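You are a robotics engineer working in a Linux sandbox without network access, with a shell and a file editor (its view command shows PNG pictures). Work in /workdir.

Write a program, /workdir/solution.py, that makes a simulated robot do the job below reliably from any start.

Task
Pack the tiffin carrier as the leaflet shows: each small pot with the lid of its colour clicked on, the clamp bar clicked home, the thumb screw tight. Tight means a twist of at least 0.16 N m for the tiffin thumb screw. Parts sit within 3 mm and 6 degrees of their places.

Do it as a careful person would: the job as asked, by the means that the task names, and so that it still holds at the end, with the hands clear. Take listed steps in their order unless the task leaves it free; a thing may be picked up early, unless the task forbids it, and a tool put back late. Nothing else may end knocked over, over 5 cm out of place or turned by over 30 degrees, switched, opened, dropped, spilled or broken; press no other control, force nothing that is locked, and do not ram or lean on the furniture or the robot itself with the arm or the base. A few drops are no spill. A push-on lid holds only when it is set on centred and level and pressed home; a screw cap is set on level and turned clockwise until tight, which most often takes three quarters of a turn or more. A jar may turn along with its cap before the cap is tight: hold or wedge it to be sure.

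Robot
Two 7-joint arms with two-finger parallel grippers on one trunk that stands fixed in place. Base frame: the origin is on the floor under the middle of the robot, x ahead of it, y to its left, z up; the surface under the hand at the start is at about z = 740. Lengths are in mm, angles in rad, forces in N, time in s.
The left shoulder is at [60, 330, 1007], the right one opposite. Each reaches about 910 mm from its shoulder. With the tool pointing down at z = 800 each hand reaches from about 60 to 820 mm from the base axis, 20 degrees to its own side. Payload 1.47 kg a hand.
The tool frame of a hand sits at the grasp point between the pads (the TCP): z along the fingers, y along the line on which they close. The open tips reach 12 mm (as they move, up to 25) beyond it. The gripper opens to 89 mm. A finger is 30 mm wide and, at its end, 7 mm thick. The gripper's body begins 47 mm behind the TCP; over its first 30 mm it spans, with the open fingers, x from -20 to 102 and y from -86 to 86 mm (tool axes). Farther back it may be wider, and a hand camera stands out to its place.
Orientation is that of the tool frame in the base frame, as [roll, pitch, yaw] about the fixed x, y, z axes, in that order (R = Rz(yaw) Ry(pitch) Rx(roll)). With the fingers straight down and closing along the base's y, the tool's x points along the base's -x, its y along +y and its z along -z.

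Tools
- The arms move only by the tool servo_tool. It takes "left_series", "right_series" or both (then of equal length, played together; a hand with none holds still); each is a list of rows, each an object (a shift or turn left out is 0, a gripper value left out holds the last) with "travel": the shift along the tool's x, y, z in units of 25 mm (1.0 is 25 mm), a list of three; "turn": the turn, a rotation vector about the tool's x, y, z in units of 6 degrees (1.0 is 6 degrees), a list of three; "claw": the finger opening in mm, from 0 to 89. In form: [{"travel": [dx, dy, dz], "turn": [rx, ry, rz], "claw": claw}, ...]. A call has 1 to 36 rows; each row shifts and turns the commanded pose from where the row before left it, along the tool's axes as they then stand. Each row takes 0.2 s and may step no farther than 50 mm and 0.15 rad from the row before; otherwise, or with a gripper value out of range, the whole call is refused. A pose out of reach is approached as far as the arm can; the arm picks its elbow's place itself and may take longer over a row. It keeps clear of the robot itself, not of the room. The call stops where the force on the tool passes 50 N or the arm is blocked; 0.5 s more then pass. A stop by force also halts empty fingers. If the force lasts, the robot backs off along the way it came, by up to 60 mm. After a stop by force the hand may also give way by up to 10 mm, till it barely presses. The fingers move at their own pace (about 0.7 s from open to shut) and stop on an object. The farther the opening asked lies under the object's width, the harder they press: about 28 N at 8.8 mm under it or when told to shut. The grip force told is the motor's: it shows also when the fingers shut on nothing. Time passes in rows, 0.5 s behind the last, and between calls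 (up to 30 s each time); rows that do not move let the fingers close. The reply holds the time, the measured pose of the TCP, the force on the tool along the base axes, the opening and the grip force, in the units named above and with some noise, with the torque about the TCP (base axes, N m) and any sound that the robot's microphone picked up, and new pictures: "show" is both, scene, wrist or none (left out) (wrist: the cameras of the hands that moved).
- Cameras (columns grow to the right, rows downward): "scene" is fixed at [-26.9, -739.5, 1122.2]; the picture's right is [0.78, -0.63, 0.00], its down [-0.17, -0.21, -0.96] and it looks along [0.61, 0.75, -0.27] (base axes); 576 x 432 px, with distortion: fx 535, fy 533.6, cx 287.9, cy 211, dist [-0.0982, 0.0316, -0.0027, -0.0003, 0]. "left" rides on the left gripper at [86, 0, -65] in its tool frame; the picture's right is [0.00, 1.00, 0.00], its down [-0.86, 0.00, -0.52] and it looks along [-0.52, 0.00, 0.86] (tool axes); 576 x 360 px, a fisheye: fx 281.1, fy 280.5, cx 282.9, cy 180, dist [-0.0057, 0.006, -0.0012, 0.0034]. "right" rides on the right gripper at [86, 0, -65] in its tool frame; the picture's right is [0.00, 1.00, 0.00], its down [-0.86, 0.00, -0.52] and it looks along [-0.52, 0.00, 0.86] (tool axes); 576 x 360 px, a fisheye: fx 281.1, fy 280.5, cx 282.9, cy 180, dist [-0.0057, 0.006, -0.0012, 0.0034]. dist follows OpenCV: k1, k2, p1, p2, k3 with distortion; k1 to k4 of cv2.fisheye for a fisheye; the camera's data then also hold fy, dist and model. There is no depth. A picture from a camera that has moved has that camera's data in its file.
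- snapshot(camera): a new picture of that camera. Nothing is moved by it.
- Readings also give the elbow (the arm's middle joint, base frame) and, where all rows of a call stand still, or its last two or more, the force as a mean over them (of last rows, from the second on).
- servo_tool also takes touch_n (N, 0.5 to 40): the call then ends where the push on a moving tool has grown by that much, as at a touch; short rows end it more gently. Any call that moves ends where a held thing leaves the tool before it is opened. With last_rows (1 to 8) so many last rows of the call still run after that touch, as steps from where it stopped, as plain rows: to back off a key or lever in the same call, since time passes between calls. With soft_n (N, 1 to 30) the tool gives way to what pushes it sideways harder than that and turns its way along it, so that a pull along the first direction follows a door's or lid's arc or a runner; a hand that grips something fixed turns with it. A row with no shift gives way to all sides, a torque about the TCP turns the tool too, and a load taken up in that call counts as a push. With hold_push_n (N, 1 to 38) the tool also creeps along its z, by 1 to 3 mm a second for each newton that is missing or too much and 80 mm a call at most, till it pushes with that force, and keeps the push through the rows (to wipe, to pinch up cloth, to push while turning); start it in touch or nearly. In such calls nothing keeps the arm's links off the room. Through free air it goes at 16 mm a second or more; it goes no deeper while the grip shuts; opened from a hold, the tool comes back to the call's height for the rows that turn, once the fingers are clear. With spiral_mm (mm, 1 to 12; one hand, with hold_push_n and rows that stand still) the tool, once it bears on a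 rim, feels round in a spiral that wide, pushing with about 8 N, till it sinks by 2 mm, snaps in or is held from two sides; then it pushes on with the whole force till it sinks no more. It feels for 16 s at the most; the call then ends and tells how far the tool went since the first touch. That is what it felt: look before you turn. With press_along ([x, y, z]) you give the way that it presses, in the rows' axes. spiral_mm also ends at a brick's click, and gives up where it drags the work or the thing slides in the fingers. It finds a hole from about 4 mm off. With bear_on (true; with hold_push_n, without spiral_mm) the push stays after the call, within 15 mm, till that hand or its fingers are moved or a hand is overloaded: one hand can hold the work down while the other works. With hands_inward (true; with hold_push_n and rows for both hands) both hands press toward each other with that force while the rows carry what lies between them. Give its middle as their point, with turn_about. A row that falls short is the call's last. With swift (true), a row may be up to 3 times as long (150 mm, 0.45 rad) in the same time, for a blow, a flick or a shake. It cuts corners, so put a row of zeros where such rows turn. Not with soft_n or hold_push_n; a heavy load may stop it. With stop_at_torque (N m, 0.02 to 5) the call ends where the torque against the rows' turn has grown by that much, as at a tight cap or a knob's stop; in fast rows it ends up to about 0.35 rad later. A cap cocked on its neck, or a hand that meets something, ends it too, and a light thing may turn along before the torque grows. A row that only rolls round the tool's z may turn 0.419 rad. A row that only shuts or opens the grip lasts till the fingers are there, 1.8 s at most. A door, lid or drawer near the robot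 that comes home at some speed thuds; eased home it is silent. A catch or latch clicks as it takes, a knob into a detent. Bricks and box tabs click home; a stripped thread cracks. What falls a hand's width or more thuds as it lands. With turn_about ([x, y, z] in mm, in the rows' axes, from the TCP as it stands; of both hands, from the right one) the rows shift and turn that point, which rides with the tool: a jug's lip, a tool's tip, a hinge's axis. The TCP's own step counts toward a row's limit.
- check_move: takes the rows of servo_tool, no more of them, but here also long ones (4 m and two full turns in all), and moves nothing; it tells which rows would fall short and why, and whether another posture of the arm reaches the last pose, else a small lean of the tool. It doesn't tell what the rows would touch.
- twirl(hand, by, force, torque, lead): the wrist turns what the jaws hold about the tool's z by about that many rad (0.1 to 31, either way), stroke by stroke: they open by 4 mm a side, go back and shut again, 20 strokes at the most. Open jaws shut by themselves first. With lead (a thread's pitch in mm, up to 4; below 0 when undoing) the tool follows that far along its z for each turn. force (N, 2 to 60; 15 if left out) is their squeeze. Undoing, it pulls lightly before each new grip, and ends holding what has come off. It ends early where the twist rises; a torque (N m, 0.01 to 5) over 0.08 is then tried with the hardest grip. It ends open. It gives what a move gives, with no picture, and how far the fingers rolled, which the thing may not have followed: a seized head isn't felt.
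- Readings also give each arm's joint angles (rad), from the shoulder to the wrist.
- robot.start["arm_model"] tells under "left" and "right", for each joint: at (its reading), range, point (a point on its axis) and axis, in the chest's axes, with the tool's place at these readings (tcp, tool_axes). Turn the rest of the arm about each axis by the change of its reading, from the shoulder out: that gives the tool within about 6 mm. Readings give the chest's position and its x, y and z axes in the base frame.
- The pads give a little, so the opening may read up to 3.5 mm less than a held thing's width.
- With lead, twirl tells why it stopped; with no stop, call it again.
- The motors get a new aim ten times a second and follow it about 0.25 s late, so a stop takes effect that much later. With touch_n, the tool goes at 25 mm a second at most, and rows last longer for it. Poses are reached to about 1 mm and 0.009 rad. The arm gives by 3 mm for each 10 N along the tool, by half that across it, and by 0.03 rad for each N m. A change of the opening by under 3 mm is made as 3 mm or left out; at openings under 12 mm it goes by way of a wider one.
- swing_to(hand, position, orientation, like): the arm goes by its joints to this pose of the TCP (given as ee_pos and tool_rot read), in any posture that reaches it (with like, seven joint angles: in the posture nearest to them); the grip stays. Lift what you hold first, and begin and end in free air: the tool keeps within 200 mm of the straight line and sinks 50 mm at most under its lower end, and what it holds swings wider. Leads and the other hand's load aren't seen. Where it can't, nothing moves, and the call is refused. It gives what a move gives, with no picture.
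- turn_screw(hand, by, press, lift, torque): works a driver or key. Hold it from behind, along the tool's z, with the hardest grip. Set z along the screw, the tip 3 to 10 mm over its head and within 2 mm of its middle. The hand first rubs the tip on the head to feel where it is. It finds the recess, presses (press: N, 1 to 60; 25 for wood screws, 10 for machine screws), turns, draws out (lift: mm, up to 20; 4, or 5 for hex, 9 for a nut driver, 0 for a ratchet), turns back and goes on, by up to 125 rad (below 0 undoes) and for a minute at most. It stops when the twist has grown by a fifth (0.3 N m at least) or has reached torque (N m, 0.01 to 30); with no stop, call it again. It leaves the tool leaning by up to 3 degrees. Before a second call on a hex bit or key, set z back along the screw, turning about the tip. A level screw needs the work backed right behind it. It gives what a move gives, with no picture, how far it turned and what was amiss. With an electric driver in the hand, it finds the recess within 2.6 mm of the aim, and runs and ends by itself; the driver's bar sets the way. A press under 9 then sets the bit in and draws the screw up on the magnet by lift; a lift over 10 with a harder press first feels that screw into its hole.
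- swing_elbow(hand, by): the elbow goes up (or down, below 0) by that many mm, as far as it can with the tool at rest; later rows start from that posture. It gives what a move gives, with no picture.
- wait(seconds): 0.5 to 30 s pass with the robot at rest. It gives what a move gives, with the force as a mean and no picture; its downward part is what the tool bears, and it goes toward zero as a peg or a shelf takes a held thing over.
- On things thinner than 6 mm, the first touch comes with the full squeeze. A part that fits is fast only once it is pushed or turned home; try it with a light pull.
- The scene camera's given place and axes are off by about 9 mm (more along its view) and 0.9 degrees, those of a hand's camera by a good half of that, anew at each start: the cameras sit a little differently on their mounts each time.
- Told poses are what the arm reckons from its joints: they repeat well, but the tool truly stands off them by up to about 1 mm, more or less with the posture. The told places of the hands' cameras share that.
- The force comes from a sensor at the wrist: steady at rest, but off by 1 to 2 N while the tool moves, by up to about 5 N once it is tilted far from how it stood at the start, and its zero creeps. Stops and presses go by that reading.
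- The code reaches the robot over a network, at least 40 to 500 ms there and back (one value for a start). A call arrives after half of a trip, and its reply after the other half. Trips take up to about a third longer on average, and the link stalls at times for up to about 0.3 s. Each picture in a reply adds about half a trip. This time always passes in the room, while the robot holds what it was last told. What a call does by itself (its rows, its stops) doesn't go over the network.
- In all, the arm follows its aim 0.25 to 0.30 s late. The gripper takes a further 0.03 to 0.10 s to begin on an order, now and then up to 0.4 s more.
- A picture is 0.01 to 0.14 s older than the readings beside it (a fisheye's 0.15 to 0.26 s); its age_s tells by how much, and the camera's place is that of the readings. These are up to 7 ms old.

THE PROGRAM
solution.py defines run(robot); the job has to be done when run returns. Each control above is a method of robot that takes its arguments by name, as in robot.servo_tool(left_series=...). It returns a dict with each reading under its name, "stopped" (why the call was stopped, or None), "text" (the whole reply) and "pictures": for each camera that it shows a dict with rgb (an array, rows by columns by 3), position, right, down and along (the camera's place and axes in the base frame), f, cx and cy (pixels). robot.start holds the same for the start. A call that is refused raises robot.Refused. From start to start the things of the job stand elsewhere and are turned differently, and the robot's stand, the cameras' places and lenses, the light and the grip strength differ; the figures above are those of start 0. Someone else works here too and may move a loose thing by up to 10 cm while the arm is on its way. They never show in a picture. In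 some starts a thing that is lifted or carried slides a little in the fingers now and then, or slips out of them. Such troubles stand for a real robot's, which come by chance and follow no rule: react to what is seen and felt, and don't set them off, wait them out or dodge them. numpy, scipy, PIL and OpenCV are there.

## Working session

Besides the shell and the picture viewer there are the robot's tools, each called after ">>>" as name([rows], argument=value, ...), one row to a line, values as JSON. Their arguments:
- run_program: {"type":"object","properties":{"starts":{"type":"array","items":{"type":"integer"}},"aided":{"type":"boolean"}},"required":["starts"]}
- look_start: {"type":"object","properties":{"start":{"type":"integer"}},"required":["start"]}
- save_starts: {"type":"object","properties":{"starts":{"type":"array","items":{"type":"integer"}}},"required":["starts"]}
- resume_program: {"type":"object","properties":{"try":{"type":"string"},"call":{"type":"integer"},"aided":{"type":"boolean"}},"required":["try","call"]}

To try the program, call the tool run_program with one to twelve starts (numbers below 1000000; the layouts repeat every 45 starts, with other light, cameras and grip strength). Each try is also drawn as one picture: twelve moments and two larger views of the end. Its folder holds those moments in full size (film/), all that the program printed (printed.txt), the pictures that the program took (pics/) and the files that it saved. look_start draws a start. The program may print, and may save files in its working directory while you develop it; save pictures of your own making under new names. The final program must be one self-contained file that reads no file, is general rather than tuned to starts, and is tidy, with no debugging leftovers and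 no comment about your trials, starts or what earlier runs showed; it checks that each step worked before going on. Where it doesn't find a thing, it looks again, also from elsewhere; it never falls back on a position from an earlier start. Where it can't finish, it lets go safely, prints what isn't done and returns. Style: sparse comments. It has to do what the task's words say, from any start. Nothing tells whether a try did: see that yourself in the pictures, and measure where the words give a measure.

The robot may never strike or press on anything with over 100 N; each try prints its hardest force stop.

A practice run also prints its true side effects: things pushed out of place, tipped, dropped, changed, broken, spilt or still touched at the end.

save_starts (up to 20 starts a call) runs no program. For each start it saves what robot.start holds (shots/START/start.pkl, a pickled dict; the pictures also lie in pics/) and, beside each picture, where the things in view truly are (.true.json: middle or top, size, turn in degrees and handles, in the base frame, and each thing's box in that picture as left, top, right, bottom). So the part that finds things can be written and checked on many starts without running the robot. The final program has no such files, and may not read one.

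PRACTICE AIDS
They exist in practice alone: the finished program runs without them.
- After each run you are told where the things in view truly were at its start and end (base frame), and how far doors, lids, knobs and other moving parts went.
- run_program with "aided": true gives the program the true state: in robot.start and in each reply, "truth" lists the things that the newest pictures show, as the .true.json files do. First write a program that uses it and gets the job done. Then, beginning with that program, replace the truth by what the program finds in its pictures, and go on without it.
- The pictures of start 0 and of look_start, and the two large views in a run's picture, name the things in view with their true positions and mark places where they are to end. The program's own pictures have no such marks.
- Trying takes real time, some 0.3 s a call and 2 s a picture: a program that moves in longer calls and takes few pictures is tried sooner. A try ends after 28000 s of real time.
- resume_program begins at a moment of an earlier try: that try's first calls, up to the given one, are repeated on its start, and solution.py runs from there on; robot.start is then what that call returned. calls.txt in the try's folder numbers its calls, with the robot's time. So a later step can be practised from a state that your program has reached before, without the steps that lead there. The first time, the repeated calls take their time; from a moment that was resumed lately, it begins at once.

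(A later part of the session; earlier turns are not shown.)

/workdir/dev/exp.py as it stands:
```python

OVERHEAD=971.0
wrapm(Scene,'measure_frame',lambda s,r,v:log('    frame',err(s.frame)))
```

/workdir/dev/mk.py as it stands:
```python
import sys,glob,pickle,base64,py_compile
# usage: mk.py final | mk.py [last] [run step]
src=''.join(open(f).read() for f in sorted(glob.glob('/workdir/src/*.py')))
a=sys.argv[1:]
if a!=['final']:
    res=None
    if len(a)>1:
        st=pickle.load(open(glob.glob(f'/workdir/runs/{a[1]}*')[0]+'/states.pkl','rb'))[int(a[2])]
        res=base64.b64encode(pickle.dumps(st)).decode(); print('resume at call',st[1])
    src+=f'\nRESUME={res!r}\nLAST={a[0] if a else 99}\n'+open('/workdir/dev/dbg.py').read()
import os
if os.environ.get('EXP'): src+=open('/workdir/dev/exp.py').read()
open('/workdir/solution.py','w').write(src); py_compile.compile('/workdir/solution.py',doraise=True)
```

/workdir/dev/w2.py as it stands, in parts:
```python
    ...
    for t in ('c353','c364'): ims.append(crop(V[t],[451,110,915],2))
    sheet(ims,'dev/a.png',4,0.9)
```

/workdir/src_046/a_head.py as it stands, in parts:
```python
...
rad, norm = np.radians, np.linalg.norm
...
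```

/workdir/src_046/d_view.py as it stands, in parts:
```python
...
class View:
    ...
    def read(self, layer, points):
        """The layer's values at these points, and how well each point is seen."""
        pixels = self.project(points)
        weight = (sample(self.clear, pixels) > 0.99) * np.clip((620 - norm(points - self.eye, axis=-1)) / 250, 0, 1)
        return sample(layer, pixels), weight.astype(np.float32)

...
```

>>> run_program(starts=[20,21,22,23,24,25])

```text
start 20: the program ran to its end; ended at 1149 s after 552 calls; force stops 0; side effects: none; picture: runs/046_start20/film.png
truly, at the start (base frame, mm): rice tin middle [601.0, 303.0, 774.0], turned -9.0 degrees; dal tin middle [621.0, 483.0, 774.0], turned -109.0 degrees; egg curry tin middle [423.0, 548.0, 774.0], turned 7.0 degrees; divided tin middle [413.0, 351.0, 774.0], turned -177.0 degrees; chutney pot middle [433.0, -134.0, 764.0], turned 129.0 degrees; laddoo middle [363.0, -261.0, 768.0], turned 152.0 degrees; pickle pot middle [399.0, 208.0, 764.0], turned -32.0 degrees; laddoo middle [438.0, 106.0, 768.0], turned -24.0 degrees; tiffin lid middle [585.0, -40.0, 765.0], turned -90.0 degrees; chutney pot lid middle [524.0, -201.0, 758.0], turned 75.0 degrees; pickle pot lid middle [361.0, 47.0, 758.0], turned -73.0 degrees; tiffin clamp bar middle [585.0, -205.0, 770.0], turned -90.0 degrees; tiffin thumb screw middle [397.0, -38.0, 767.0], turned 82.0 degrees; tiffin frame middle [550.0, 140.0, 856.0], turned -90.0 degrees; tiffin parts board middle [500.0, 140.0, 757.0], turned -90.0 degrees
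truly, at the end (base frame, mm): rice tin middle [548.0, 140.0, 780.0], turned 87.0 degrees; dal tin middle [548.0, 140.0, 820.0], turned -93.0 degrees; egg curry tin middle [548.0, 140.0, 860.0], turned -93.0 degrees; divided tin middle [548.0, 139.0, 900.0], turned 88.0 degrees; tiffin lid middle [548.0, 139.0, 932.0], turned -60.0 degrees; tiffin clamp bar middle [549.0, 140.0, 957.0], turned 87.0 degrees; tiffin thumb screw middle [549.0, 140.0, 964.0], turned 95.0 degrees
Trouble: stopped in row 2 (left hand): the held thing left the tool; the commanded pose is now the measured one
Trouble: stopped in row 8 (left hand): the held thing left the tool; the commanded pose is now the measured one

start 21: the program ran to its end; ended at 1157 s after 583 calls; force stops 0; side effects: none; picture: runs/046_start21/film.png
truly, at the start (base frame, mm): rice tin middle [516.0, 269.0, 774.0], turned 28.0 degrees; dal tin middle [532.0, 474.0, 774.0], turned -95.0 degrees; egg curry tin middle [320.0, 477.0, 774.0], turned -172.0 degrees; divided tin middle [320.0, 265.0, 774.0], turned -90.0 degrees; chutney pot middle [256.0, -95.0, 764.0], turned 176.0 degrees; laddoo middle [403.0, -302.0, 768.0], turned -35.0 degrees; pickle pot middle [432.0, -211.0, 764.0], turned -96.0 degrees; laddoo middle [413.0, -140.0, 768.0], turned 19.0 degrees; tiffin lid middle [553.0, -88.0, 765.0], turned -135.0 degrees; chutney pot lid middle [290.0, 112.0, 758.0], turned 58.0 degrees; pickle pot lid middle [251.0, -286.0, 758.0], turned 179.0 degrees; tiffin clamp bar middle [485.0, -255.0, 770.0], turned -90.0 degrees; tiffin thumb screw middle [343.0, -333.0, 767.0], turned -51.0 degrees; tiffin frame middle [450.0, 90.0, 856.0], turned -90.0 degrees; tiffin parts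 board middle [400.0, 90.0, 757.0], turned -90.0 degrees; tiffin leaflet middle [778.0, 162.0, 873.0], turned -90.0 degrees
truly, at the end (base frame, mm): rice tin middle [447.0, 88.0, 780.0], turned 89.0 degrees; dal tin middle [447.0, 88.0, 820.0], turned -91.0 degrees; egg curry tin middle [447.0, 87.0, 860.0], turned 89.0 degrees; divided tin middle [447.0, 88.0, 900.0], turned -91.0 degrees; chutney pot middle [480.0, 87.0, 895.0], turned 125.0 degrees; laddoo middle [446.0, 54.0, 899.0], turned 54.0 degrees; pickle pot middle [414.0, 88.0, 895.0], turned -97.0 degrees; laddoo middle [446.0, 123.0, 899.0], turned 89.0 degrees; tiffin lid middle [447.0, 88.0, 932.0], turned -175.0 degrees; chutney pot lid middle [480.0, 87.0, 904.0], turned -2.0 degrees; pickle pot lid middle [414.0, 88.0, 904.0], turned -131.0 degrees; tiffin clamp bar middle [448.0, 89.0, 957.0], turned -91.0 degrees; tiffin thumb screw middle [448.0, 89.0, 964.0], turned -77.0 degrees

start 22: the program ran to its end; ended at 1330 s after 647 calls; force stops 0; side effects: none; picture: runs/046_start22/film.png
truly, at the start (base frame, mm): rice tin middle [573.0, 381.0, 774.0], turned -179.0 degrees; dal tin middle [610.0, 586.0, 774.0], turned 75.0 degrees; egg curry tin middle [447.0, 525.0, 774.0], turned -5.0 degrees; divided tin middle [420.0, 365.0, 774.0], turned -90.0 degrees; chutney pot middle [460.0, -54.0, 764.0], turned 166.0 degrees; laddoo middle [364.0, -14.0, 768.0], turned -2.0 degrees; pickle pot middle [371.0, 140.0, 764.0], turned -178.0 degrees; laddoo middle [345.0, -138.0, 768.0], turned -162.0 degrees; tiffin lid middle [585.0, 10.0, 765.0], turned -90.0 degrees; chutney pot lid middle [393.0, 216.0, 758.0], turned 136.0 degrees; pickle pot lid middle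 [354.0, -226.0, 758.0], turned 76.0 degrees; tiffin clamp bar middle [585.0, -155.0, 770.0], turned -90.0 degrees; tiffin thumb screw middle [409.0, 54.0, 767.0], turned -170.0 degrees; tiffin frame middle [550.0, 190.0, 856.0], turned -90.0 degrees; tiffin parts board middle [500.0, 190.0, 757.0], turned -90.0 degrees
truly, at the end (base frame, mm): rice tin middle [546.0, 189.0, 780.0], turned -93.0 degrees; dal tin middle [546.0, 188.0, 820.0], turned 86.0 degrees; egg curry tin middle [546.0, 188.0, 860.0], turned 86.0 degrees; divided tin middle [546.0, 187.0, 900.0], turned -94.0 degrees; tiffin lid middle [546.0, 188.0, 931.0], turned -60.0 degrees; tiffin clamp bar middle [547.0, 189.0, 957.0], turned 86.0 degrees; tiffin thumb screw middle [547.0, 189.0, 964.0], turned 106.0 degrees; tiffin frame middle [547.0, 189.0, 856.0], turned -94.0 degrees; tiffin parts board middle [500.0, 190.0, 757.0], turned -90.0 degrees
Trouble: the first laddoo does not sit in its place
Trouble: the first laddoo does not sit in its place
Trouble: the first laddoo does not sit in its place
Trouble: the first laddoo is not seen in the hand
Trouble: the first laddoo is not found
Trouble: the first laddoo is not found
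Not done: the first laddoo in its place

start 23: the program ran to its end; ended at 1077 s after 452 calls; force stops 0; side effects: none; picture: runs/046_start23/film.png
truly, at the start (base frame, mm): rice tin middle [585.0, 265.0, 774.0], turned -90.0 degrees; dal tin middle [620.0, 437.0, 774.0], turned -71.0 degrees; egg curry tin middle [417.0, 482.0, 774.0], turned 109.0 degrees; divided tin middle [409.0, 297.0, 774.0], turned -171.0 degrees; chutney pot middle [388.0, -24.0, 764.0], turned 161.0 degrees; laddoo middle [501.0, -302.0, 768.0], turned 114.0 degrees; pickle pot middle [528.0, -124.0, 764.0], turned -70.0 degrees; laddoo middle [526.0, -48.0, 768.0], turned -120.0 degrees; tiffin lid middle [672.0, -204.0, 764.0], turned 88.0 degrees; chutney pot lid middle [400.0, 59.0, 758.0], turned -44.0 degrees; pickle pot lid middle [403.0, -185.0, 758.0], turned -145.0 degrees; tiffin clamp bar middle [585.0, -255.0, 770.0], turned -90.0 degrees; tiffin thumb screw middle [516.0, -235.0, 767.0], turned -9.0 degrees; tiffin frame middle [550.0, 90.0, 856.0], turned -90.0 degrees; tiffin parts board middle [500.0, 90.0, 757.0], turned -90.0 degrees
truly, at the end (base frame, mm): rice tin middle [549.0, 90.0, 780.0], turned 88.0 degrees; dal tin middle [549.0, 91.0, 820.0], turned -92.0 degrees; egg curry tin middle [550.0, 90.0, 860.0], turned -92.0 degrees; divided tin middle [550.0, 91.0, 900.0], turned -92.0 degrees; chutney pot middle [583.0, 91.0, 895.0], turned 120.0 degrees; laddoo middle [549.0, 56.0, 899.0], turned -160.0 degrees; pickle pot middle [517.0, 92.0, 895.0], turned -92.0 degrees; laddoo middle [550.0, 125.0, 899.0], turned -73.0 degrees; tiffin lid middle [550.0, 92.0, 932.0], turned -63.0 degrees; chutney pot lid middle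 [583.0, 91.0, 904.0], turned -95.0 degrees; pickle pot lid middle [517.0, 92.0, 904.0], turned -166.0 degrees; tiffin clamp bar middle [550.0, 90.0, 957.0], turned -91.0 degrees; tiffin thumb screw middle [550.0, 90.0, 964.0], turned -60.0 degrees

start 24: the program ran to its end; ended at 1188 s after 543 calls; force stops 0; side effects: none; picture: runs/046_start24/film.png
truly, at the start (base frame, mm): rice tin middle [593.0, 221.0, 774.0], turned 12.0 degrees; dal tin middle [562.0, 402.0, 774.0], turned -157.0 degrees; egg curry tin middle [343.0, 390.0, 774.0], turned -3.0 degrees; divided tin middle [396.0, 207.0, 774.0], turned 86.0 degrees; chutney pot middle [344.0, 79.0, 764.0], turned -9.0 degrees; laddoo middle [454.0, -82.0, 768.0], turned 108.0 degrees; pickle pot middle [294.0, -370.0, 764.0], turned -132.0 degrees; laddoo middle [331.0, -17.0, 768.0], turned -37.0 degrees; tiffin lid middle [622.0, -140.0, 764.0], turned -5.0 degrees; chutney pot lid middle [401.0, 30.0, 758.0], turned -21.0 degrees; pickle pot lid middle [395.0, -47.0, 758.0], turned -70.0 degrees; tiffin clamp bar middle [535.0, -305.0, 770.0], turned -90.0 degrees; tiffin thumb screw middle [329.0, -112.0, 767.0], turned 143.0 degrees; tiffin frame middle [500.0, 40.0, 856.0], turned -90.0 degrees; tiffin parts board middle [450.0, 40.0, 757.0], turned -90.0 degrees
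truly, at the end (base frame, mm): rice tin middle [498.0, 41.0, 780.0], turned 88.0 degrees; dal tin middle [499.0, 41.0, 820.0], turned -93.0 degrees; egg curry tin middle [499.0, 41.0, 860.0], turned -91.0 degrees; divided tin middle [499.0, 41.0, 900.0], turned 89.0 degrees; chutney pot middle [531.0, 40.0, 895.0], turned -59.0 degrees; pickle pot middle [466.0, 40.0, 895.0], turned -130.0 degrees; laddoo middle [500.0, 5.0, 900.0], turned 12.0 degrees; tiffin lid middle [499.0, 40.0, 931.0], turned -155.0 degrees; tiffin clamp bar middle [499.0, 40.0, 957.0], turned -92.0 degrees; tiffin thumb screw middle [499.0, 40.0, 964.0], turned -78.0 degrees

start 25: the program ran to its end; ended at 1112 s after 492 calls; force stops 0; side effects: none; picture: runs/046_start25/film.png
truly, at the start (base frame, mm): rice tin middle [547.0, 274.0, 774.0], turned -1.0 degrees; dal tin middle [515.0, 496.0, 774.0], turned -113.0 degrees; egg curry tin middle [335.0, 472.0, 774.0], turned 178.0 degrees; divided tin middle [392.0, 250.0, 774.0], turned 89.0 degrees; chutney pot middle [315.0, 112.0, 764.0], turned 30.0 degrees; laddoo middle [376.0, -315.0, 768.0], turned -51.0 degrees; pickle pot middle [410.0, -243.0, 764.0], turned 75.0 degrees; laddoo middle [305.0, 8.0, 768.0], turned 129.0 degrees; tiffin lid middle [556.0, -64.0, 765.0], turned -13.0 degrees; chutney pot lid middle [285.0, -180.0, 758.0], turned 52.0 degrees; pickle pot lid middle [245.0, -268.0, 758.0], turned -74.0 degrees; tiffin clamp bar middle [485.0, -255.0, 770.0], turned -90.0 degrees; tiffin thumb screw middle [321.0, -119.0, 767.0], turned 105.0 degrees; tiffin frame middle [450.0, 90.0, 856.0], turned -90.0 degrees; tiffin parts board middle [400.0, 90.0, 757.0], turned -90.0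 degrees
truly, at the end (base frame, mm): rice tin middle [449.0, 88.0, 780.0], turned 87.0 degrees; dal tin middle [449.0, 88.0, 820.0], turned -92.0 degrees; egg curry tin middle [448.0, 88.0, 860.0], turned 89.0 degrees; divided tin middle [449.0, 88.0, 900.0], turned 88.0 degrees; laddoo middle [448.0, 53.0, 899.0], turned 57.0 degrees; pickle pot middle [415.0, 88.0, 895.0], turned 63.0 degrees; laddoo middle [449.0, 121.0, 899.0], turned -136.0 degrees; tiffin lid middle [449.0, 88.0, 931.0], turned -59.0 degrees; chutney pot lid middle [482.0, 86.0, 904.0], turned 21.0 degrees; pickle pot lid middle [415.0, 88.0, 904.0], turned -140.0 degrees; tiffin clamp bar middle [449.0, 89.0, 957.0], turned -91.0 degrees; tiffin thumb screw middle [449.0, 89.0, 964.0], turned -75.0 degrees
```

```bash
cd /workdir; ls runs/046_start22 runs/046_start22/pics | head -20; ls runs/046_start22/pics | wc -l; sed -n 300,312p runs/046_start22/calls.txt | cut -c1-250; cat runs/046_start22/printed.txt
```

```text
runs/046_start22:
calls.txt
film
film.png
pics
printed.txt
solution.py

runs/046_start22/pics:
000_left.json
000_left.png
000_right.json
000_right.png
000_scene.json
000_scene.png
008_left.json
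008_left.png
010_left.json
010_left.png
013_left.json
334
300 587.7 s servo_tool
301 589.5 s servo_tool
302 592.5 s servo_tool
303 593.2 s servo_tool
304 594.3 s servo_tool
305 595.1 s servo_tool
306 595.9 s servo_tool
307 596.9 s servo_tool
308 599.8 s servo_tool
309 603.0 s servo_tool
310 605.4 s servo_tool
311 607.0 s servo_tool
312 609.0 s servo_tool
Trouble: the first laddoo does not sit in its place
Trouble: the first laddoo does not sit in its place
Trouble: the first laddoo does not sit in its place
Trouble: the first laddoo is not seen in the hand
Trouble: the first laddoo is not found
Trouble: the first laddoo is not found
Not done: the first laddoo in its place
```

View /workdir/runs/046_start22/film.png

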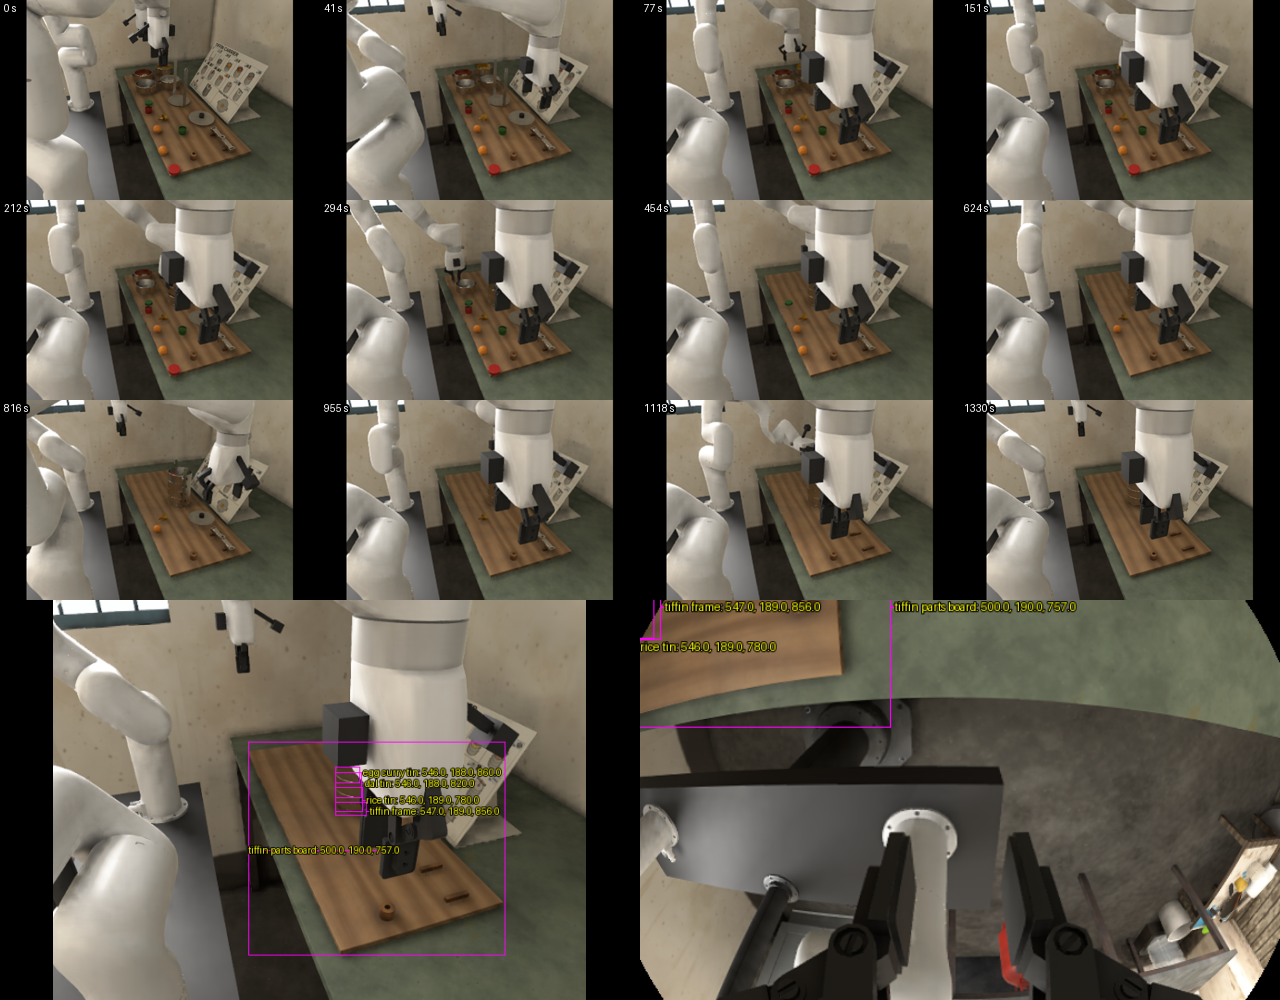

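```bash
cd /workdir && cat > dev/pp.py <<'EOF'
"""pp.py RUN cols scale n,n,..|a-b : crops of the program's own pictures around the carrier -> dev/a.png"""
import sys,glob,json,cv2,numpy as np
run=glob.glob('runs/'+sys.argv[1]+'*')[0]; cols=int(sys.argv[2]); k=float(sys.argv[3])
fs=sorted(glob.glob(run+'/pics/*.png')); num=lambda f:int(f.split('/')[-1][:3])
if '-' in sys.argv[4]: a,b=map(int,sys.argv[4].split('-')); fs=[f for f in fs if a<=num(f)<=b]
else: fs=[f for f in fs if num(f) in map(int,sys.argv[4].split(','))]
ims=[]
for f in fs:
    im=cv2.imread(f)[20:300,148:428]; im=np.clip((im/255.)**0.75*255,0,255).astype(np.uint8)
    im=cv2.resize(im,None,fx=k,fy=k,interpolation=cv2.INTER_CUBIC); cv2.putText(im,f.split('/')[-1][:5],(4,16),0,0.55,(0,255,255),2); ims.append(im)
while len(ims)%cols: ims.append(ims[0]*0)
cv2.imwrite('dev/a.png',np.vstack([np.hstack(ims[i:i+cols]) for i in range(0,len(ims),cols)])); print([num(f) for f in fs])
EOF
python3 dev/pp.py 046_start22 6 0.9 285-425
```

```text
[285, 301, 303, 306, 308, 310, 318, 325, 338, 346, 349, 358, 366, 369, 378, 386, 389, 398, 408, 410, 412, 414, 418, 420, 422, 425]
```

View /workdir/dev/a.png

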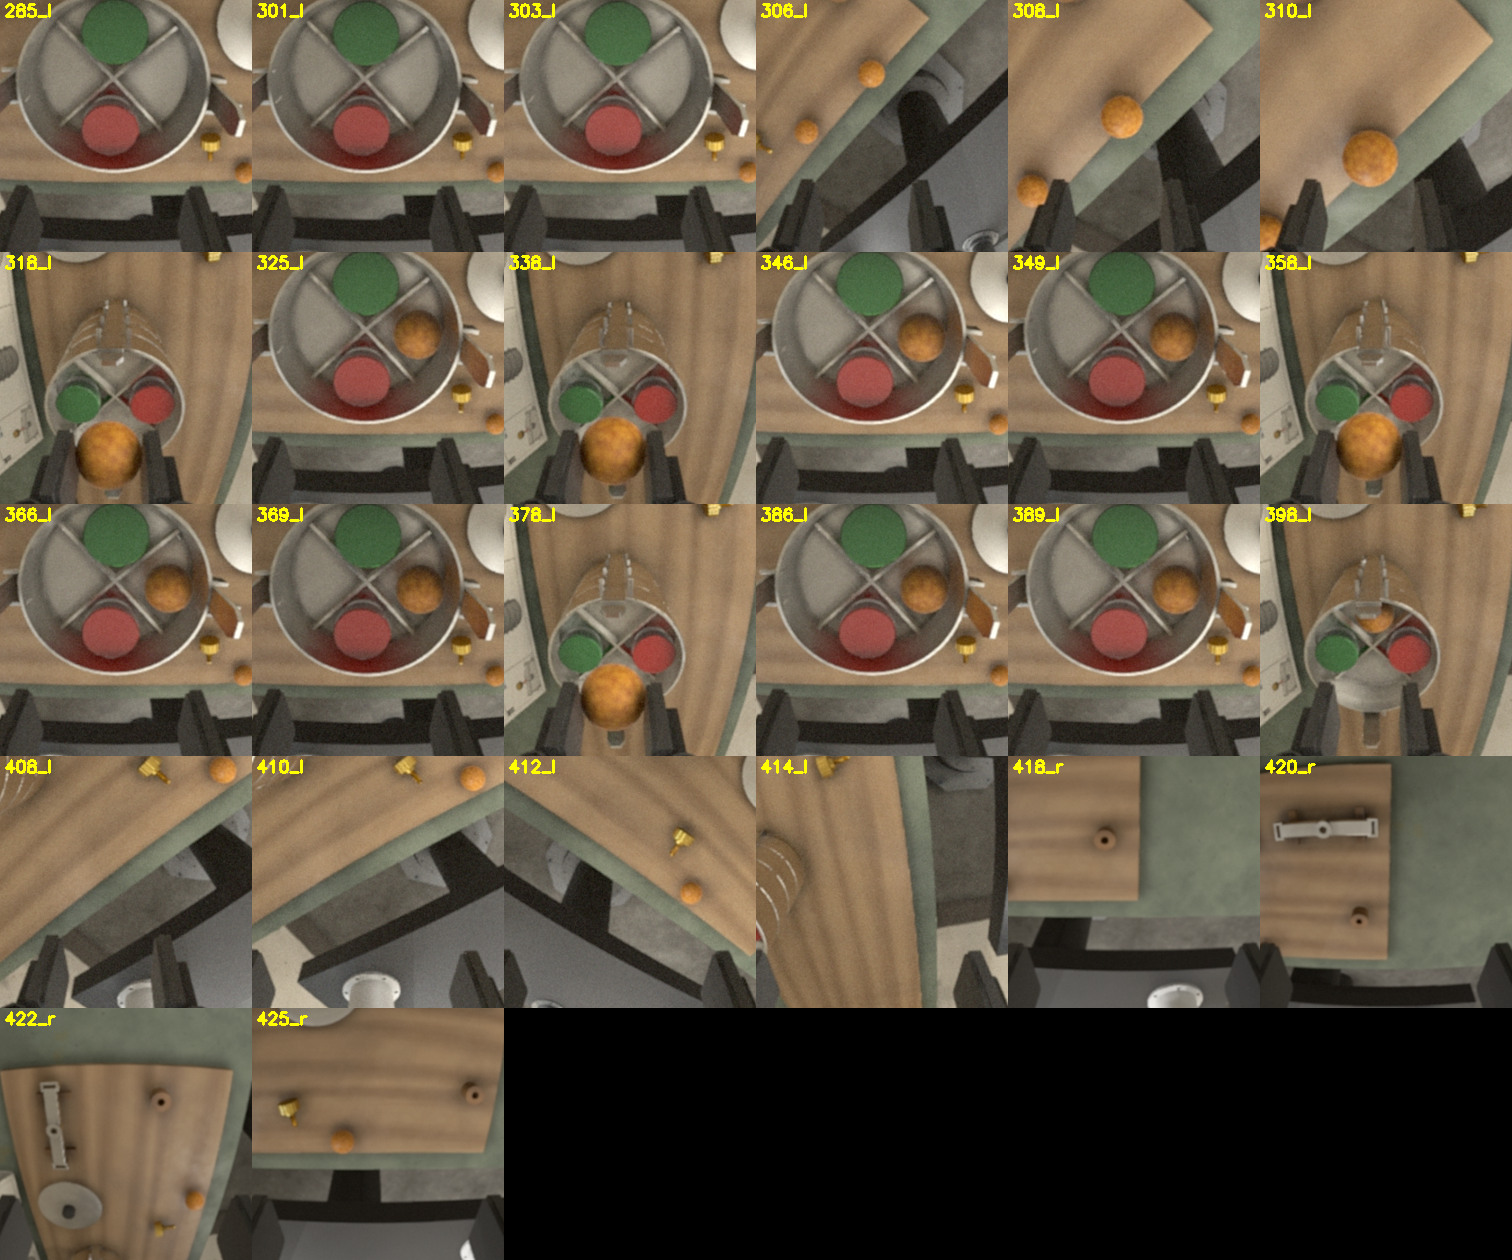

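```bash
cd /workdir && python3 dev/mk.py 13; cat dev/tr.py
```

```text
import sys,pickle,glob
import numpy as np
# positions of the small things relative to the divided tin, whenever they change
for run in sorted(r for a in sys.argv[1:] for r in glob.glob('runs/'+a+'*')):
    S=pickle.load(open(run+'/shots.pkl','rb')); last={}; out={}; tin=None
    for s in S:
        T=s['truth'] or []
        for t in T:
            if t['name']=='divided tin' and t['centre'][2]>895 and t['centre'][2]<903: tin=t
        if tin is None: continue
        a=np.radians((tin['yaw']+90+90)%180-90); R=np.array([[np.cos(a),-np.sin(a)],[np.sin(a),np.cos(a)]])
        for t in T:
            if t['name'] in('pickle pot','chutney pot','laddoo') and 890<t['centre'][2]<903:
                d=(np.array(t['centre'][:2])-tin['centre'][:2])@R
                n=t['name'][:4]+('' if t['name']!='laddoo' else '+' if d[1]>0 else '-')
                cur='%.0f,%.0f'%tuple(d)
                if last.get(n)!=cur: out.setdefault(n,[]).append(s['tag']+':'+cur)
                last[n]=cur
    print(run[5:]); 
    for n,v in out.items(): print('   ',n,' '.join(v))
```

>>> run_program(starts=[22,24,20], aided=true)

```text
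start 22: the program ran to its end; ended at 610 s after 325 calls; force stops 0; side effects: none; picture: runs/047_start22/film.png
truly, at the start (base frame, mm): rice tin middle [573.0, 381.0, 774.0], turned -179.0 degrees; dal tin middle [610.0, 586.0, 774.0], turned 75.0 degrees; egg curry tin middle [447.0, 525.0, 774.0], turned -5.0 degrees; divided tin middle [420.0, 365.0, 774.0], turned -90.0 degrees; chutney pot middle [460.0, -54.0, 764.0], turned 166.0 degrees; laddoo middle [364.0, -14.0, 768.0], turned -2.0 degrees; pickle pot middle [371.0, 140.0, 764.0], turned -178.0 degrees; laddoo middle [345.0, -138.0, 768.0], turned -162.0 degrees; tiffin lid middle [585.0, 10.0, 765.0], turned -90.0 degrees; chutney pot lid middle [393.0, 216.0, 758.0], turned 136.0 degrees; pickle pot lid middle [354.0, -226.0, 758.0], turned 76.0 degrees; tiffin clamp bar middle [585.0, -155.0, 770.0], turned -90.0 degrees; tiffin thumb screw middle [409.0, 54.0, 767.0], turned -170.0 degrees; tiffin frame middle [550.0, 190.0, 856.0], turned -90.0 degrees; tiffin parts board middle [500.0, 190.0, 757.0], turned -90.0 degrees
truly, at the end (base frame, mm): rice tin middle [552.0, 191.0, 780.0], turned -91.0 degrees; dal tin middle [552.0, 191.0, 820.0], turned 89.0 degrees; egg curry tin middle [552.0, 191.0, 860.0], turned 89.0 degrees; divided tin middle [552.0, 191.0, 900.0], turned -91.0 degrees; laddoo middle [551.0, 224.0, 899.0], turned -51.0 degrees; pickle pot middle [518.0, 191.0, 895.0], turned -158.0 degrees; laddoo middle [553.0, 156.0, 899.0], turned 159.0 degrees; tiffin lid middle [585.0, 10.0, 765.0], turned -90.0 degrees; chutney pot lid middle [585.0, 191.0, 904.0], turned 175.0 degrees; pickle pot lid middle [518.0, 191.0, 904.0], turned 116.0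 degrees; tiffin clamp bar middle [585.0, -155.0, 770.0], turned -90.0 degrees; tiffin thumb screw middle [409.0, 56.0, 767.0], turned 100.0 degrees; tiffin parts board middle [500.0, 190.0, 757.0], turned -90.0 degrees; tiffin frame middle [552.0, 191.0, 856.0], turned -91.0 degrees
steps done 13 calls 325 shots 80 755s

start 24: the program ran to its end; ended at 729 s after 370 calls; force stops 0; side effects: none; picture: runs/047_start24/film.png
truly, at the start (base frame, mm): rice tin middle [593.0, 221.0, 774.0], turned 12.0 degrees; dal tin middle [562.0, 402.0, 774.0], turned -157.0 degrees; egg curry tin middle [343.0, 390.0, 774.0], turned -3.0 degrees; divided tin middle [396.0, 207.0, 774.0], turned 86.0 degrees; chutney pot middle [344.0, 79.0, 764.0], turned -9.0 degrees; laddoo middle [454.0, -82.0, 768.0], turned 108.0 degrees; pickle pot middle [294.0, -370.0, 764.0], turned -132.0 degrees; laddoo middle [331.0, -17.0, 768.0], turned -37.0 degrees; tiffin lid middle [622.0, -140.0, 764.0], turned -5.0 degrees; chutney pot lid middle [401.0, 30.0, 758.0], turned -21.0 degrees; pickle pot lid middle [395.0, -47.0, 758.0], turned -70.0 degrees; tiffin clamp bar middle [535.0, -305.0, 770.0], turned -90.0 degrees; tiffin thumb screw middle [329.0, -112.0, 767.0], turned 143.0 degrees; tiffin frame middle [500.0, 40.0, 856.0], turned -90.0 degrees; tiffin parts board middle [450.0, 40.0, 757.0], turned -90.0 degrees
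truly, at the end (base frame, mm): rice tin middle [498.0, 41.0, 780.0], turned 89.0 degrees; dal tin middle [498.0, 41.0, 820.0], turned -91.0 degrees; egg curry tin middle [498.0, 41.0, 860.0], turned -90.0 degrees; divided tin middle [497.0, 41.0, 900.0], turned 89.0 degrees; chutney pot middle [530.0, 40.0, 895.0], turned -59.0 degrees; laddoo middle [497.0, 75.0, 899.0], turned 178.0 degrees; pickle pot middle [463.0, 40.0, 895.0], turned -132.0 degrees; laddoo middle [497.0, 7.0, 899.0], turned 14.0 degrees; tiffin lid middle [622.0, -140.0, 764.0], turned -5.0 degrees; tiffin clamp bar middle [535.0, -305.0, 770.0], turned -90.0 degrees; tiffin thumb screw middle [330.0, -110.0, 767.0], turned 55.0 degrees
  !! hunt divided tin
  !! set_aside
steps done 13 calls 370 shots 88 932s

start 20: the program ran to its end; ended at 731 s after 380 calls; force stops 0; side effects: none; picture: runs/047_start20/film.png
truly, at the start (base frame, mm): rice tin middle [601.0, 303.0, 774.0], turned -9.0 degrees; dal tin middle [621.0, 483.0, 774.0], turned -109.0 degrees; egg curry tin middle [423.0, 548.0, 774.0], turned 7.0 degrees; divided tin middle [413.0, 351.0, 774.0], turned -177.0 degrees; chutney pot middle [433.0, -134.0, 764.0], turned 129.0 degrees; laddoo middle [363.0, -261.0, 768.0], turned 152.0 degrees; pickle pot middle [399.0, 208.0, 764.0], turned -32.0 degrees; laddoo middle [438.0, 106.0, 768.0], turned -24.0 degrees; tiffin lid middle [585.0, -40.0, 765.0], turned -90.0 degrees; chutney pot lid middle [524.0, -201.0, 758.0], turned 75.0 degrees; pickle pot lid middle [361.0, 47.0, 758.0], turned -73.0 degrees; tiffin clamp bar middle [585.0, -205.0, 770.0], turned -90.0 degrees; tiffin thumb screw middle [397.0, -38.0, 767.0], turned 82.0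 degrees; tiffin frame middle [550.0, 140.0, 856.0], turned -90.0 degrees; tiffin parts board middle [500.0, 140.0, 757.0], turned -90.0 degrees
truly, at the end (base frame, mm): rice tin middle [549.0, 140.0, 780.0], turned 92.0 degrees; dal tin middle [549.0, 140.0, 820.0], turned -89.0 degrees; egg curry tin middle [549.0, 140.0, 860.0], turned -89.0 degrees; divided tin middle [550.0, 139.0, 900.0], turned 92.0 degrees; laddoo middle [552.0, 105.0, 899.0], turned 125.0 degrees; pickle pot middle [516.0, 137.0, 895.0], turned -38.0 degrees; laddoo middle [549.0, 172.0, 899.0], turned 17.0 degrees; tiffin lid middle [585.0, -40.0, 765.0], turned -90.0 degrees; chutney pot lid middle [582.0, 139.0, 904.0], turned 148.0 degrees; pickle pot lid middle [516.0, 137.0, 904.0], turned -30.0 degrees; tiffin clamp bar middle [585.0, -205.0, 770.0], turned -90.0 degrees; tiffin thumb screw middle [399.0, -38.0, 767.0], turned -8.0 degrees
  !! set_aside
  !! set_aside
steps done 13 calls 380 shots 85 954s
```

```bash
cd /workdir && cat > dev/lp.py <<'EOF'
import re,glob,sys,numpy as np
A=lambda s:np.array(s.split(),float)
rows=[]
for run in sorted(r for a in sys.argv[1:] for r in glob.glob('runs/'+a+'*')):
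    try: L=open(run+'/log.txt').read().split('\n')
    except FileNotFoundError: continue
    on=False; tin=None; low=None; hand=None
    for i,l in enumerate(L):
        if l.startswith('STEP'): on='laddoo' in l; low=None
        m=re.match(r'    carrier \w+ divided tin \[(.*?)\] err \[(.*?)\]',l)
        if m: tin=A(m[1]); tinerr=A(m[2])
        if not on: continue
        m=re.match(r'  c(\d+) (\w) .* p \[(.*?)\] yaw (\S+) .* F \[(.*?)\].* w (\S+) (\S+) q7',l)
        if m: hand=(m[1],m[2],A(m[3]),m[4],A(m[5]),float(m[6]),'stopped' in l)
        m=re.match(r'    hold .* laddoo \[(.*?)\] ax .*\] \[.*\] err \[(.*?)\]',l)
        if m: hp=A(m[1]); herr=A(m[2]); tin0=None
        m=re.match(r'    lower True want \[(.*?)\] got \[(.*?)\]',l)
        if m and A(m[1])[2]>850: low=(A(m[1]),A(m[2]),hand,tin.copy())
        m=re.match(r'    compartment (\w+) \[(.*?)\] \[(.*?)\] err \[(.*?)\]',l)
        if m and low:
            want,got,h,t0=low; low=None
            u=(want-t0)[:2]; u/=np.linalg.norm(u); v=np.array([-u[1],u[0]])
            f=lambda p,t:'%5.1f,%4.1f'%((p-t)[:2]@u,(p-t)[:2]@v)
            off=A(m[2]); p=A(m[3]); e=A(m[4])
            print(run[5:],h[0],h[1],'yaw%4s'%h[3],'hp',hp,'w',h[5],'hand',f(h[2],t0),'got',f(got,t0),'dz %4.1f'%(got[2]-want[2]),'T' if h[6] else '-','F',h[4],'| seen',f(p,tin),'true',f(p-e,tin-tinerr),m[1])
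            rows.append([(got-t0)[:2]@u,(p-tin)[:2]@u,(p-e-tin+tinerr)[:2]@u])
r=np.array(rows); print(len(r),r.mean(0),r.std(0),(r[:,1]-r[:,0]).std(),(r[:,2]-r[:,1]).std())
EOF
python3 dev/lp.py 036 039 043 045 047 | sed 's/  */ /g' | cut -c1-175
```

```text
036_start16 295 r yaw -90 hp [ 0.1 -0.1 37.1] w 32.0 hand 31.9,-0.0 got 31.8, 0.1 dz 0.1 - F [-0.6 0.1 0. ] | seen 32.0,-0.6 true 32.0,-0.8 True
036_start16 316 r yaw -90 hp [-0.5 0.3 37.2] w 32.6 hand 33.6, 0.7 got 33.1, 0.5 dz 0.0 - F [-0.5 0.2 -0.2] | seen 33.3, 0.8 true 34.0, 1.2 True
036_start17 314 r yaw -90 hp [-0.1 0.2 37.3] w 32.4 hand 33.2,-0.8 got 33.3,-0.4 dz 0.1 - F [-0.3 -0.2 -1.3] | seen 32.8,-0.8 true 33.0,-0.2 True
036_start17 350 r yaw -89 hp [ 0.4 0.4 37.3] w 32.8 hand 33.2,-0.0 got 33.7,-0.3 dz -1.1 - F [-0.3 -0.4 -1.2] | seen 34.5,-0.9 true 34.0,-1.2 True
036_start18 295 r yaw -91 hp [-0.7 0.2 36.9] w 31.6 hand 32.2, 0.1 got 32.7, 0.4 dz -0.7 - F [0. 0. 0.2] | seen 33.0,-3.2 true 33.1,-3.3 False
036_start18 318 r yaw -91 hp [-1.6 0.3 36.7] w 31.3 hand 31.2,-0.7 got 32.6,-0.5 dz -0.8 - F [-0.2 0. 0.1] | seen 32.8,-0.7 true 33.0,-0.3 True
036_start18 339 r yaw -91 hp [ 0.1 0.1 37.3] w 32.5 hand 33.3, 1.0 got 33.2, 0.8 dz 0.7 - F [-0.4 0. 0.1] | seen 33.9, 0.3 true 34.0,-0.2 True
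036_start19 317 r yaw -90 hp [-0.3 0.1 37.1] w 31.9 hand 33.2,-0.4 got 33.4,-0.4 dz 0.1 - F [ 0. 0.7 -0.4] | seen 33.4,-4.0 true 33.0,-3.8 False
036_start19 333 r yaw -90 hp [-1.1 0.1 37.3] w 31.9 hand 31.6, 0.7 got 32.5, 0.6 dz 0.0 - F [ 0.1 -0.1 -0.5] | seen 32.8, 0.8 true 32.0, 1.2 True
036_start19 356 r yaw -91 hp [-0.5 -0.1 37.3] w 31.9 hand 33.3,-0.3 got 32.8,-0.3 dz -0.1 - F [ 0. 0.3 -0.2] | seen 36.2, 9.8 true 36.9,10.2 False
036_start58 311 r yaw -92 hp [-0.1 0.2 36.9] w 31.7 hand 32.6, 0.1 got 32.5, 0.1 dz 0.1 - F [-0.2 -0.3 0. ] | seen 32.3, 0.7 true 32.0, 1.0 True
036_start58 332 r yaw -92 hp [-0.7 0.2 37.4] w 32.7 hand 34.5,-0.1 got 33.9,-0.3 dz 0.4 - F [-0.2 -0.4 0.2] | seen 34.6,-0.8 true 35.0,-1.0 True
039_start49 299 r yaw -93 hp [-0.4 0.1 37.5] w 32.4 hand 32.9, 0.8 got 33.2, 1.0 dz 2.3 - F [-0.9 -0.1 0.3] | seen 32.6, 0.3 true 33.1,-0.3 True
039_start49 320 r yaw -93 hp [-0.1 0.2 36.9] w 32.4 hand 33.4, 0.5 got 33.4, 0.3 dz 0.7 - F [-1. 0. 0.6] | seen 33.9, 0.9 true 34.0, 1.6 True
039_start59 279 r yaw -90 hp [-0.3 0.1 37.1] w 32.4 hand 33.4,-0.6 got 33.7,-0.6 dz 1.5 - F [-0.2 0. 0.1] | seen 33.3,-0.6 true 33.0,-1.2 True
039_start59 300 r yaw -90 hp [-0.3 -0.1 37. ] w 32.4 hand 33.3,-0.1 got 33.0,-0.1 dz 1.3 - F [ 0.1 0.1 -0.1] | seen 33.5,-0.4 true 34.0,-0.2 True
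039_start60 312 r yaw -88 hp [ 0.1 -0. 37.5] w 32.8 hand 32.8, 0.1 got 32.9, 0.1 dz 2.0 - F [ 0.7 -0.2 0.4] | seen 32.2,-0.2 true 33.0,-0.1 True
039_start60 334 r yaw -88 hp [-1.2 -0.1 37. ] w 32.8 hand 33.9,-0.1 got 32.7, 0.0 dz 1.0 - F [0.3 0. 0.4] | seen 33.6, 0.4 true 33.0,-0.1 True
039_start61 294 r yaw -91 hp [ 0. -0.1 36.7] w 32.6 hand 32.2, 0.2 got 32.6, 0.2 dz 2.1 - F [-0.6 -0.5 -0.4] | seen 32.2, 0.2 true 32.0, 0.4 True
039_start61 333 r yaw -91 hp [-0.6 0.1 37.5] w 32.6 hand 33.3, 0.2 got 32.5, 0.1 dz 1.1 - F [-0.4 -0.5 -0.3] | seen 33.5,-0.1 true 34.0,-0.6 True
039_start64 312 r yaw -90 hp [-0.2 -0.1 37.1] w 32.0 hand 33.2, 0.0 got 33.3,-0.3 dz 0.7 - F [1.3 0.2 0. ] | seen 33.3, 0.2 true 33.0, 0.9 True
039_start64 333 r yaw -90 hp [-1. -0.1 37. ] w 32.0 hand 34.7, 0.6 got 33.6, 0.7 dz 1.9 - F [1.3 0.8 0.1] | seen 35.7, 2.9 true 36.0, 3.0 False
039_start64 368 l yaw 90 hp [-0.2 0.1 36.9] w 32.8 hand 33.0,-0.3 got 33.3,-0.1 dz 0.9 - F [-0.6 0. 0.1] | seen 32.3,-0.5 true 32.0,-1.1 True
043_start45 289 r yaw -91 hp [-0.2 -0. 37.2] w 32.4 hand 32.1,-0.6 got 32.3,-0.6 dz 1.8 - F [ 0.4 0.5 -0.8] | seen 32.3,-0.2 true 32.0, 0.5 True
043_start45 331 r yaw -91 hp [ 0.4 0.1 37.3] w 31.6 hand 33.2,-0.6 got 33.7,-1.0 dz 0.7 - F [-0.3 0.9 -0.7] | seen 34.3,-0.6 true 34.0,-1.5 True
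043_start46 293 r yaw -89 hp [-0.5 0.2 37.1] w 32.9 hand 33.0, 0.6 got 33.7, 0.7 dz 1.4 - F [-0.2 0.8 0.9] | seen 33.4, 0.6 true 33.0, 0.5 True
043_start46 314 r yaw -89 hp [-0.5 0.2 37.4] w 31.9 hand 34.1,-0.2 got 33.7,-0.5 dz 2.4 - F [-0.3 0.9 0.9] | seen 33.8, 1.0 true 33.0, 1.4 True
043_start48 294 r yaw -91 hp [-1.1 0. 37.3] w 32.8 hand 33.2,-0.7 got 34.4,-0.6 dz 2.0 - F [-0.2 0. -0.3] | seen 33.7,-1.3 true 33.0,-1.3 True
043_start48 315 r yaw -91 hp [-1.3 -0.1 36.7] w 32.4 hand 33.7,-0.6 got 32.3,-0.6 dz 0.9 - F [ 0. 0.2 -0.3] | seen 32.2, 1.1 true 32.0, 0.6 True
043_start51 482 r yaw -91 hp [-0.1 0. 37. ] w 32.4 hand 33.8, 0.3 got 33.7, 0.2 dz 1.3 - F [ 0.4 0. -0.7] | seen 33.8, 0.5 true 33.0, 1.7 True
043_start51 504 r yaw -91 hp [-0.4 0.1 37. ] w 31.9 hand 33.9,-0.1 got 33.7,-0.3 dz 0.5 - F [ 0.3 0.1 -0.8] | seen 33.0, 0.5 true 33.0, 0.7 True
043_start52 307 r yaw -90 hp [-0.7 0.2 37.5] w 32.1 hand 31.7, 0.3 got 32.2, 0.5 dz 1.1 - F [ 0. 0.5 -0.7] | seen 31.8,-0.6 true 32.0, 0.2 True
043_start52 329 r yaw -90 hp [-0.7 0.4 37.1] w 32.3 hand 34.3, 0.6 got 33.6, 0.2 dz 1.9 - F [-0.5 0.6 -1. ] | seen 35.2, 0.4 true 36.0, 0.2 False
043_start52 347 r yaw -90 hp [ 0.5 -0.1 39.3] w 32.1 hand 34.0,-1.0 got 34.5,-1.0 dz 2.0 - F [-0.4 0.3 -0.7] | seen 35.3,-1.2 true 36.0,-1.8 False
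043_start53 321 r yaw -91 hp [-1.3 -0. 36.4] w 31.9 hand 32.7,-0.3 got 34.0,-0.3 dz 1.4 - F [ 0.2 -0.2 -0.4] | seen 33.6,-0.2 true 33.0,-0.6 True
043_start53 342 r yaw -91 hp [ 0. 0.1 37.7] w 32.7 hand 34.0, 0.8 got 34.1, 0.7 dz 1.3 - F [ 0.1 0.1 -0.5] | seen 34.5, 1.1 true 35.0, 1.4 True
043_start55 309 r yaw -89 hp [-0.1 0.3 37.1] w 32.9 hand 32.3,-0.5 got 32.3,-0.2 dz 1.1 - F [ 0.1 -0.4 -0.7] | seen 32.1,-0.2 true 32.0,-0.5 True
043_start55 330 r yaw -89 hp [-1.3 0.2 37.3] w 31.9 hand 34.3, 0.8 got 33.1, 0.4 dz 1.9 - F [ 0.2 -0.2 -0.3] | seen 33.9, 1.8 true 34.0, 1.4 False
043_start55 366 l yaw 91 hp [ 0. 0.3 37.6] w 31.9 hand 32.9,-0.8 got 33.0,-0.6 dz 1.4 - F [-1. 0. -1.6] | seen 32.7,-1.7 true 33.0,-1.6 True
045_start47 295 r yaw -91 hp [-0.3 0.1 37.5] w 32.4 hand 33.3, 0.2 got 33.6, 0.3 dz 0.9 - F [ 0.1 -0.1 -0.3] | seen 33.6, 0.0 true 34.0, 0.8 True
045_start47 319 r yaw -91 hp [ 0.3 0.1 37.2] w 32.4 hand 33.9, 1.3 got 34.2, 1.3 dz 2.2 - F [ 0.4 -0.6 -0.6] | seen 34.6, 1.2 true 34.0, 0.8 True
045_start50 291 r yaw -89 hp [-0.4 0.3 37.3] w 32.9 hand 32.7, 0.3 got 33.1, 0.7 dz 1.6 - F [ 0.1 0. -0.1] | seen 33.3, 0.1 true 34.0, 0.6 True
045_start50 312 r yaw -89 hp [-0.2 -0.2 37.3] w 32.6 hand 33.2, 0.3 got 32.8, 0.5 dz 1.2 - F [ 0.2 0. -0.1] | seen 33.3, 0.3 true 33.0, 0.6 True
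045_start51 309 r yaw -91 hp [ 0. 0.2 36.8] w 32.4 hand 32.9,-0.6 got 33.0,-0.5 dz 1.1 - F [ 0.3 0. -0.7] | seen 32.9,-0.0 true 33.0,-0.4 True
045_start51 331 r yaw -91 hp [-0.4 0.2 36.6] w 32.4 hand 34.0, 0.2 got 33.5, 0.1 dz 2.3 - F [ 0.5 -0.1 -0.6] | seen 33.2,-0.6 true 33.0,-0.4 True
045_start54 289 r yaw -89 hp [-0.4 0.2 36.6] w 32.3 hand 33.8,-0.6 got 34.2,-0.2 dz 0.5 - F [-0.3 0.5 -0.4] | seen 34.4,-0.9 true 34.0,-0.7 True
045_start54 310 r yaw -89 hp [-0.5 0.2 36.8] w 32.8 hand 33.4, 0.8 got 33.1, 0.7 dz 1.6 - F [-0.1 0.7 -0.5] | seen 33.9, 1.2 true 34.0, 0.3 True
045_start56 296 r yaw -88 hp [-1. 0.2 37.1] w 32.5 hand 32.3,-0.1 got 33.4,-0.1 dz 1.5 - F [ 0.1 -0.2 -0.5] | seen 32.7,-1.2 true 32.0,-1.2 True
045_start56 361 r yaw -88 hp [-0.1 -0. 36.9] w 32.9 hand 33.3, 0.1 got 33.1, 0.0 dz 2.2 - F [ 0.2 -0.7 -0.2] | seen 34.3, 0.7 true 35.1, 0.6 True
045_start57 290 r yaw -89 hp [-0.2 0.2 37.8] w 32.0 hand 33.8,-0.2 got 34.0, 0.1 dz 1.1 - F [ 0.1 0.2 -0.7] | seen 33.5,-0.2 true 34.0, 0.4 True
045_start57 311 r yaw -89 hp [-0.5 0.2 37.6] w 32.8 hand 33.7,-0.0 got 33.3,-0.2 dz 2.0 - F [ 0. 0.5 -0.8] | seen 33.7, 0.5 true 33.0, 0.5 True
045_start62 298 r yaw -89 hp [-0.5 0.2 37.6] w 32.4 hand 33.5,-0.3 got 34.2, 0.1 dz 0.8 - F [0. 0.3 0.1] | seen 33.5,-1.2 true 33.0,-0.5 True
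045_start62 319 r yaw -89 hp [ 0.4 0.4 36.9] w 32.9 hand 33.0, 0.6 got 33.3, 0.3 dz 1.6 - F [-0.1 0.1 0. ] | seen 34.3, 1.0 true 35.0, 0.5 True
045_start63 298 r yaw -88 hp [ 0.2 0.1 37.2] w 32.0 hand 32.7,-0.6 got 32.6,-0.3 dz 1.9 - F [0.3 0.1 0.3] | seen 32.5,-1.0 true 32.0,-0.2 True
045_start63 319 r yaw -88 hp [-0.5 0.1 37. ] w 32.8 hand 34.1,-0.2 got 33.9,-0.4 dz 1.5 - F [0. 0.3 0.5] | seen 34.3, 0.3 true 34.0,-0.1 True
047_start20 321 l yaw 92 hp [-0.8 0.2 37.6] w 32.3 hand 34.7, 0.9 got 33.8, 0.7 dz 2.6 - F [-0.5 0.6 -0.4] | seen 33.9, 0.3 true 34.1, 0.7 True
047_start20 360 l yaw 92 hp [-0.4 0. 37.1] w 32.0 hand 32.4, 0.3 got 32.7, 0.3 dz 2.1 - F [-0.5 -0.4 -0.5] | seen 32.8,-0.3 true 33.0,-0.4 True
047_start22 292 l yaw 90 hp [-0.6 0.2 37.3] w 32.4 hand 34.1, 0.6 got 33.6, 0.4 dz 2.4 - F [0.2 0. 0. ] | seen 34.6, 0.9 true 35.0, 1.1 True
047_start22 313 l yaw 90 hp [-0.9 0.3 37.6] w 32.4 hand 32.9, 0.2 got 33.9, 0.2 dz 2.1 - F [ 0.1 -0.1 0.1] | seen 33.6, 1.0 true 33.0, 1.1 True
047_start24 337 r yaw -90 hp [-0.2 0.3 36.9] w 32.0 hand 33.0,-1.1 got 33.3,-0.9 dz 1.2 - F [-0.4 -0.1 -1. ] | seen 32.5,-0.6 true 34.0,-0.1 True
047_start24 358 r yaw -90 hp [-0.1 -0.1 37.2] w 32.8 hand 34.1, 0.6 got 33.8, 0.6 dz 2.1 - F [-0.6 0.1 -1. ] | seen 34.3, 0.1 true 34.0,-0.1 True
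61 [33.2904386 33.49640185 33.49793267] [0.59703655 0.93279193 1.12435126] 0.7413523536296756 0.5074436188733172
```

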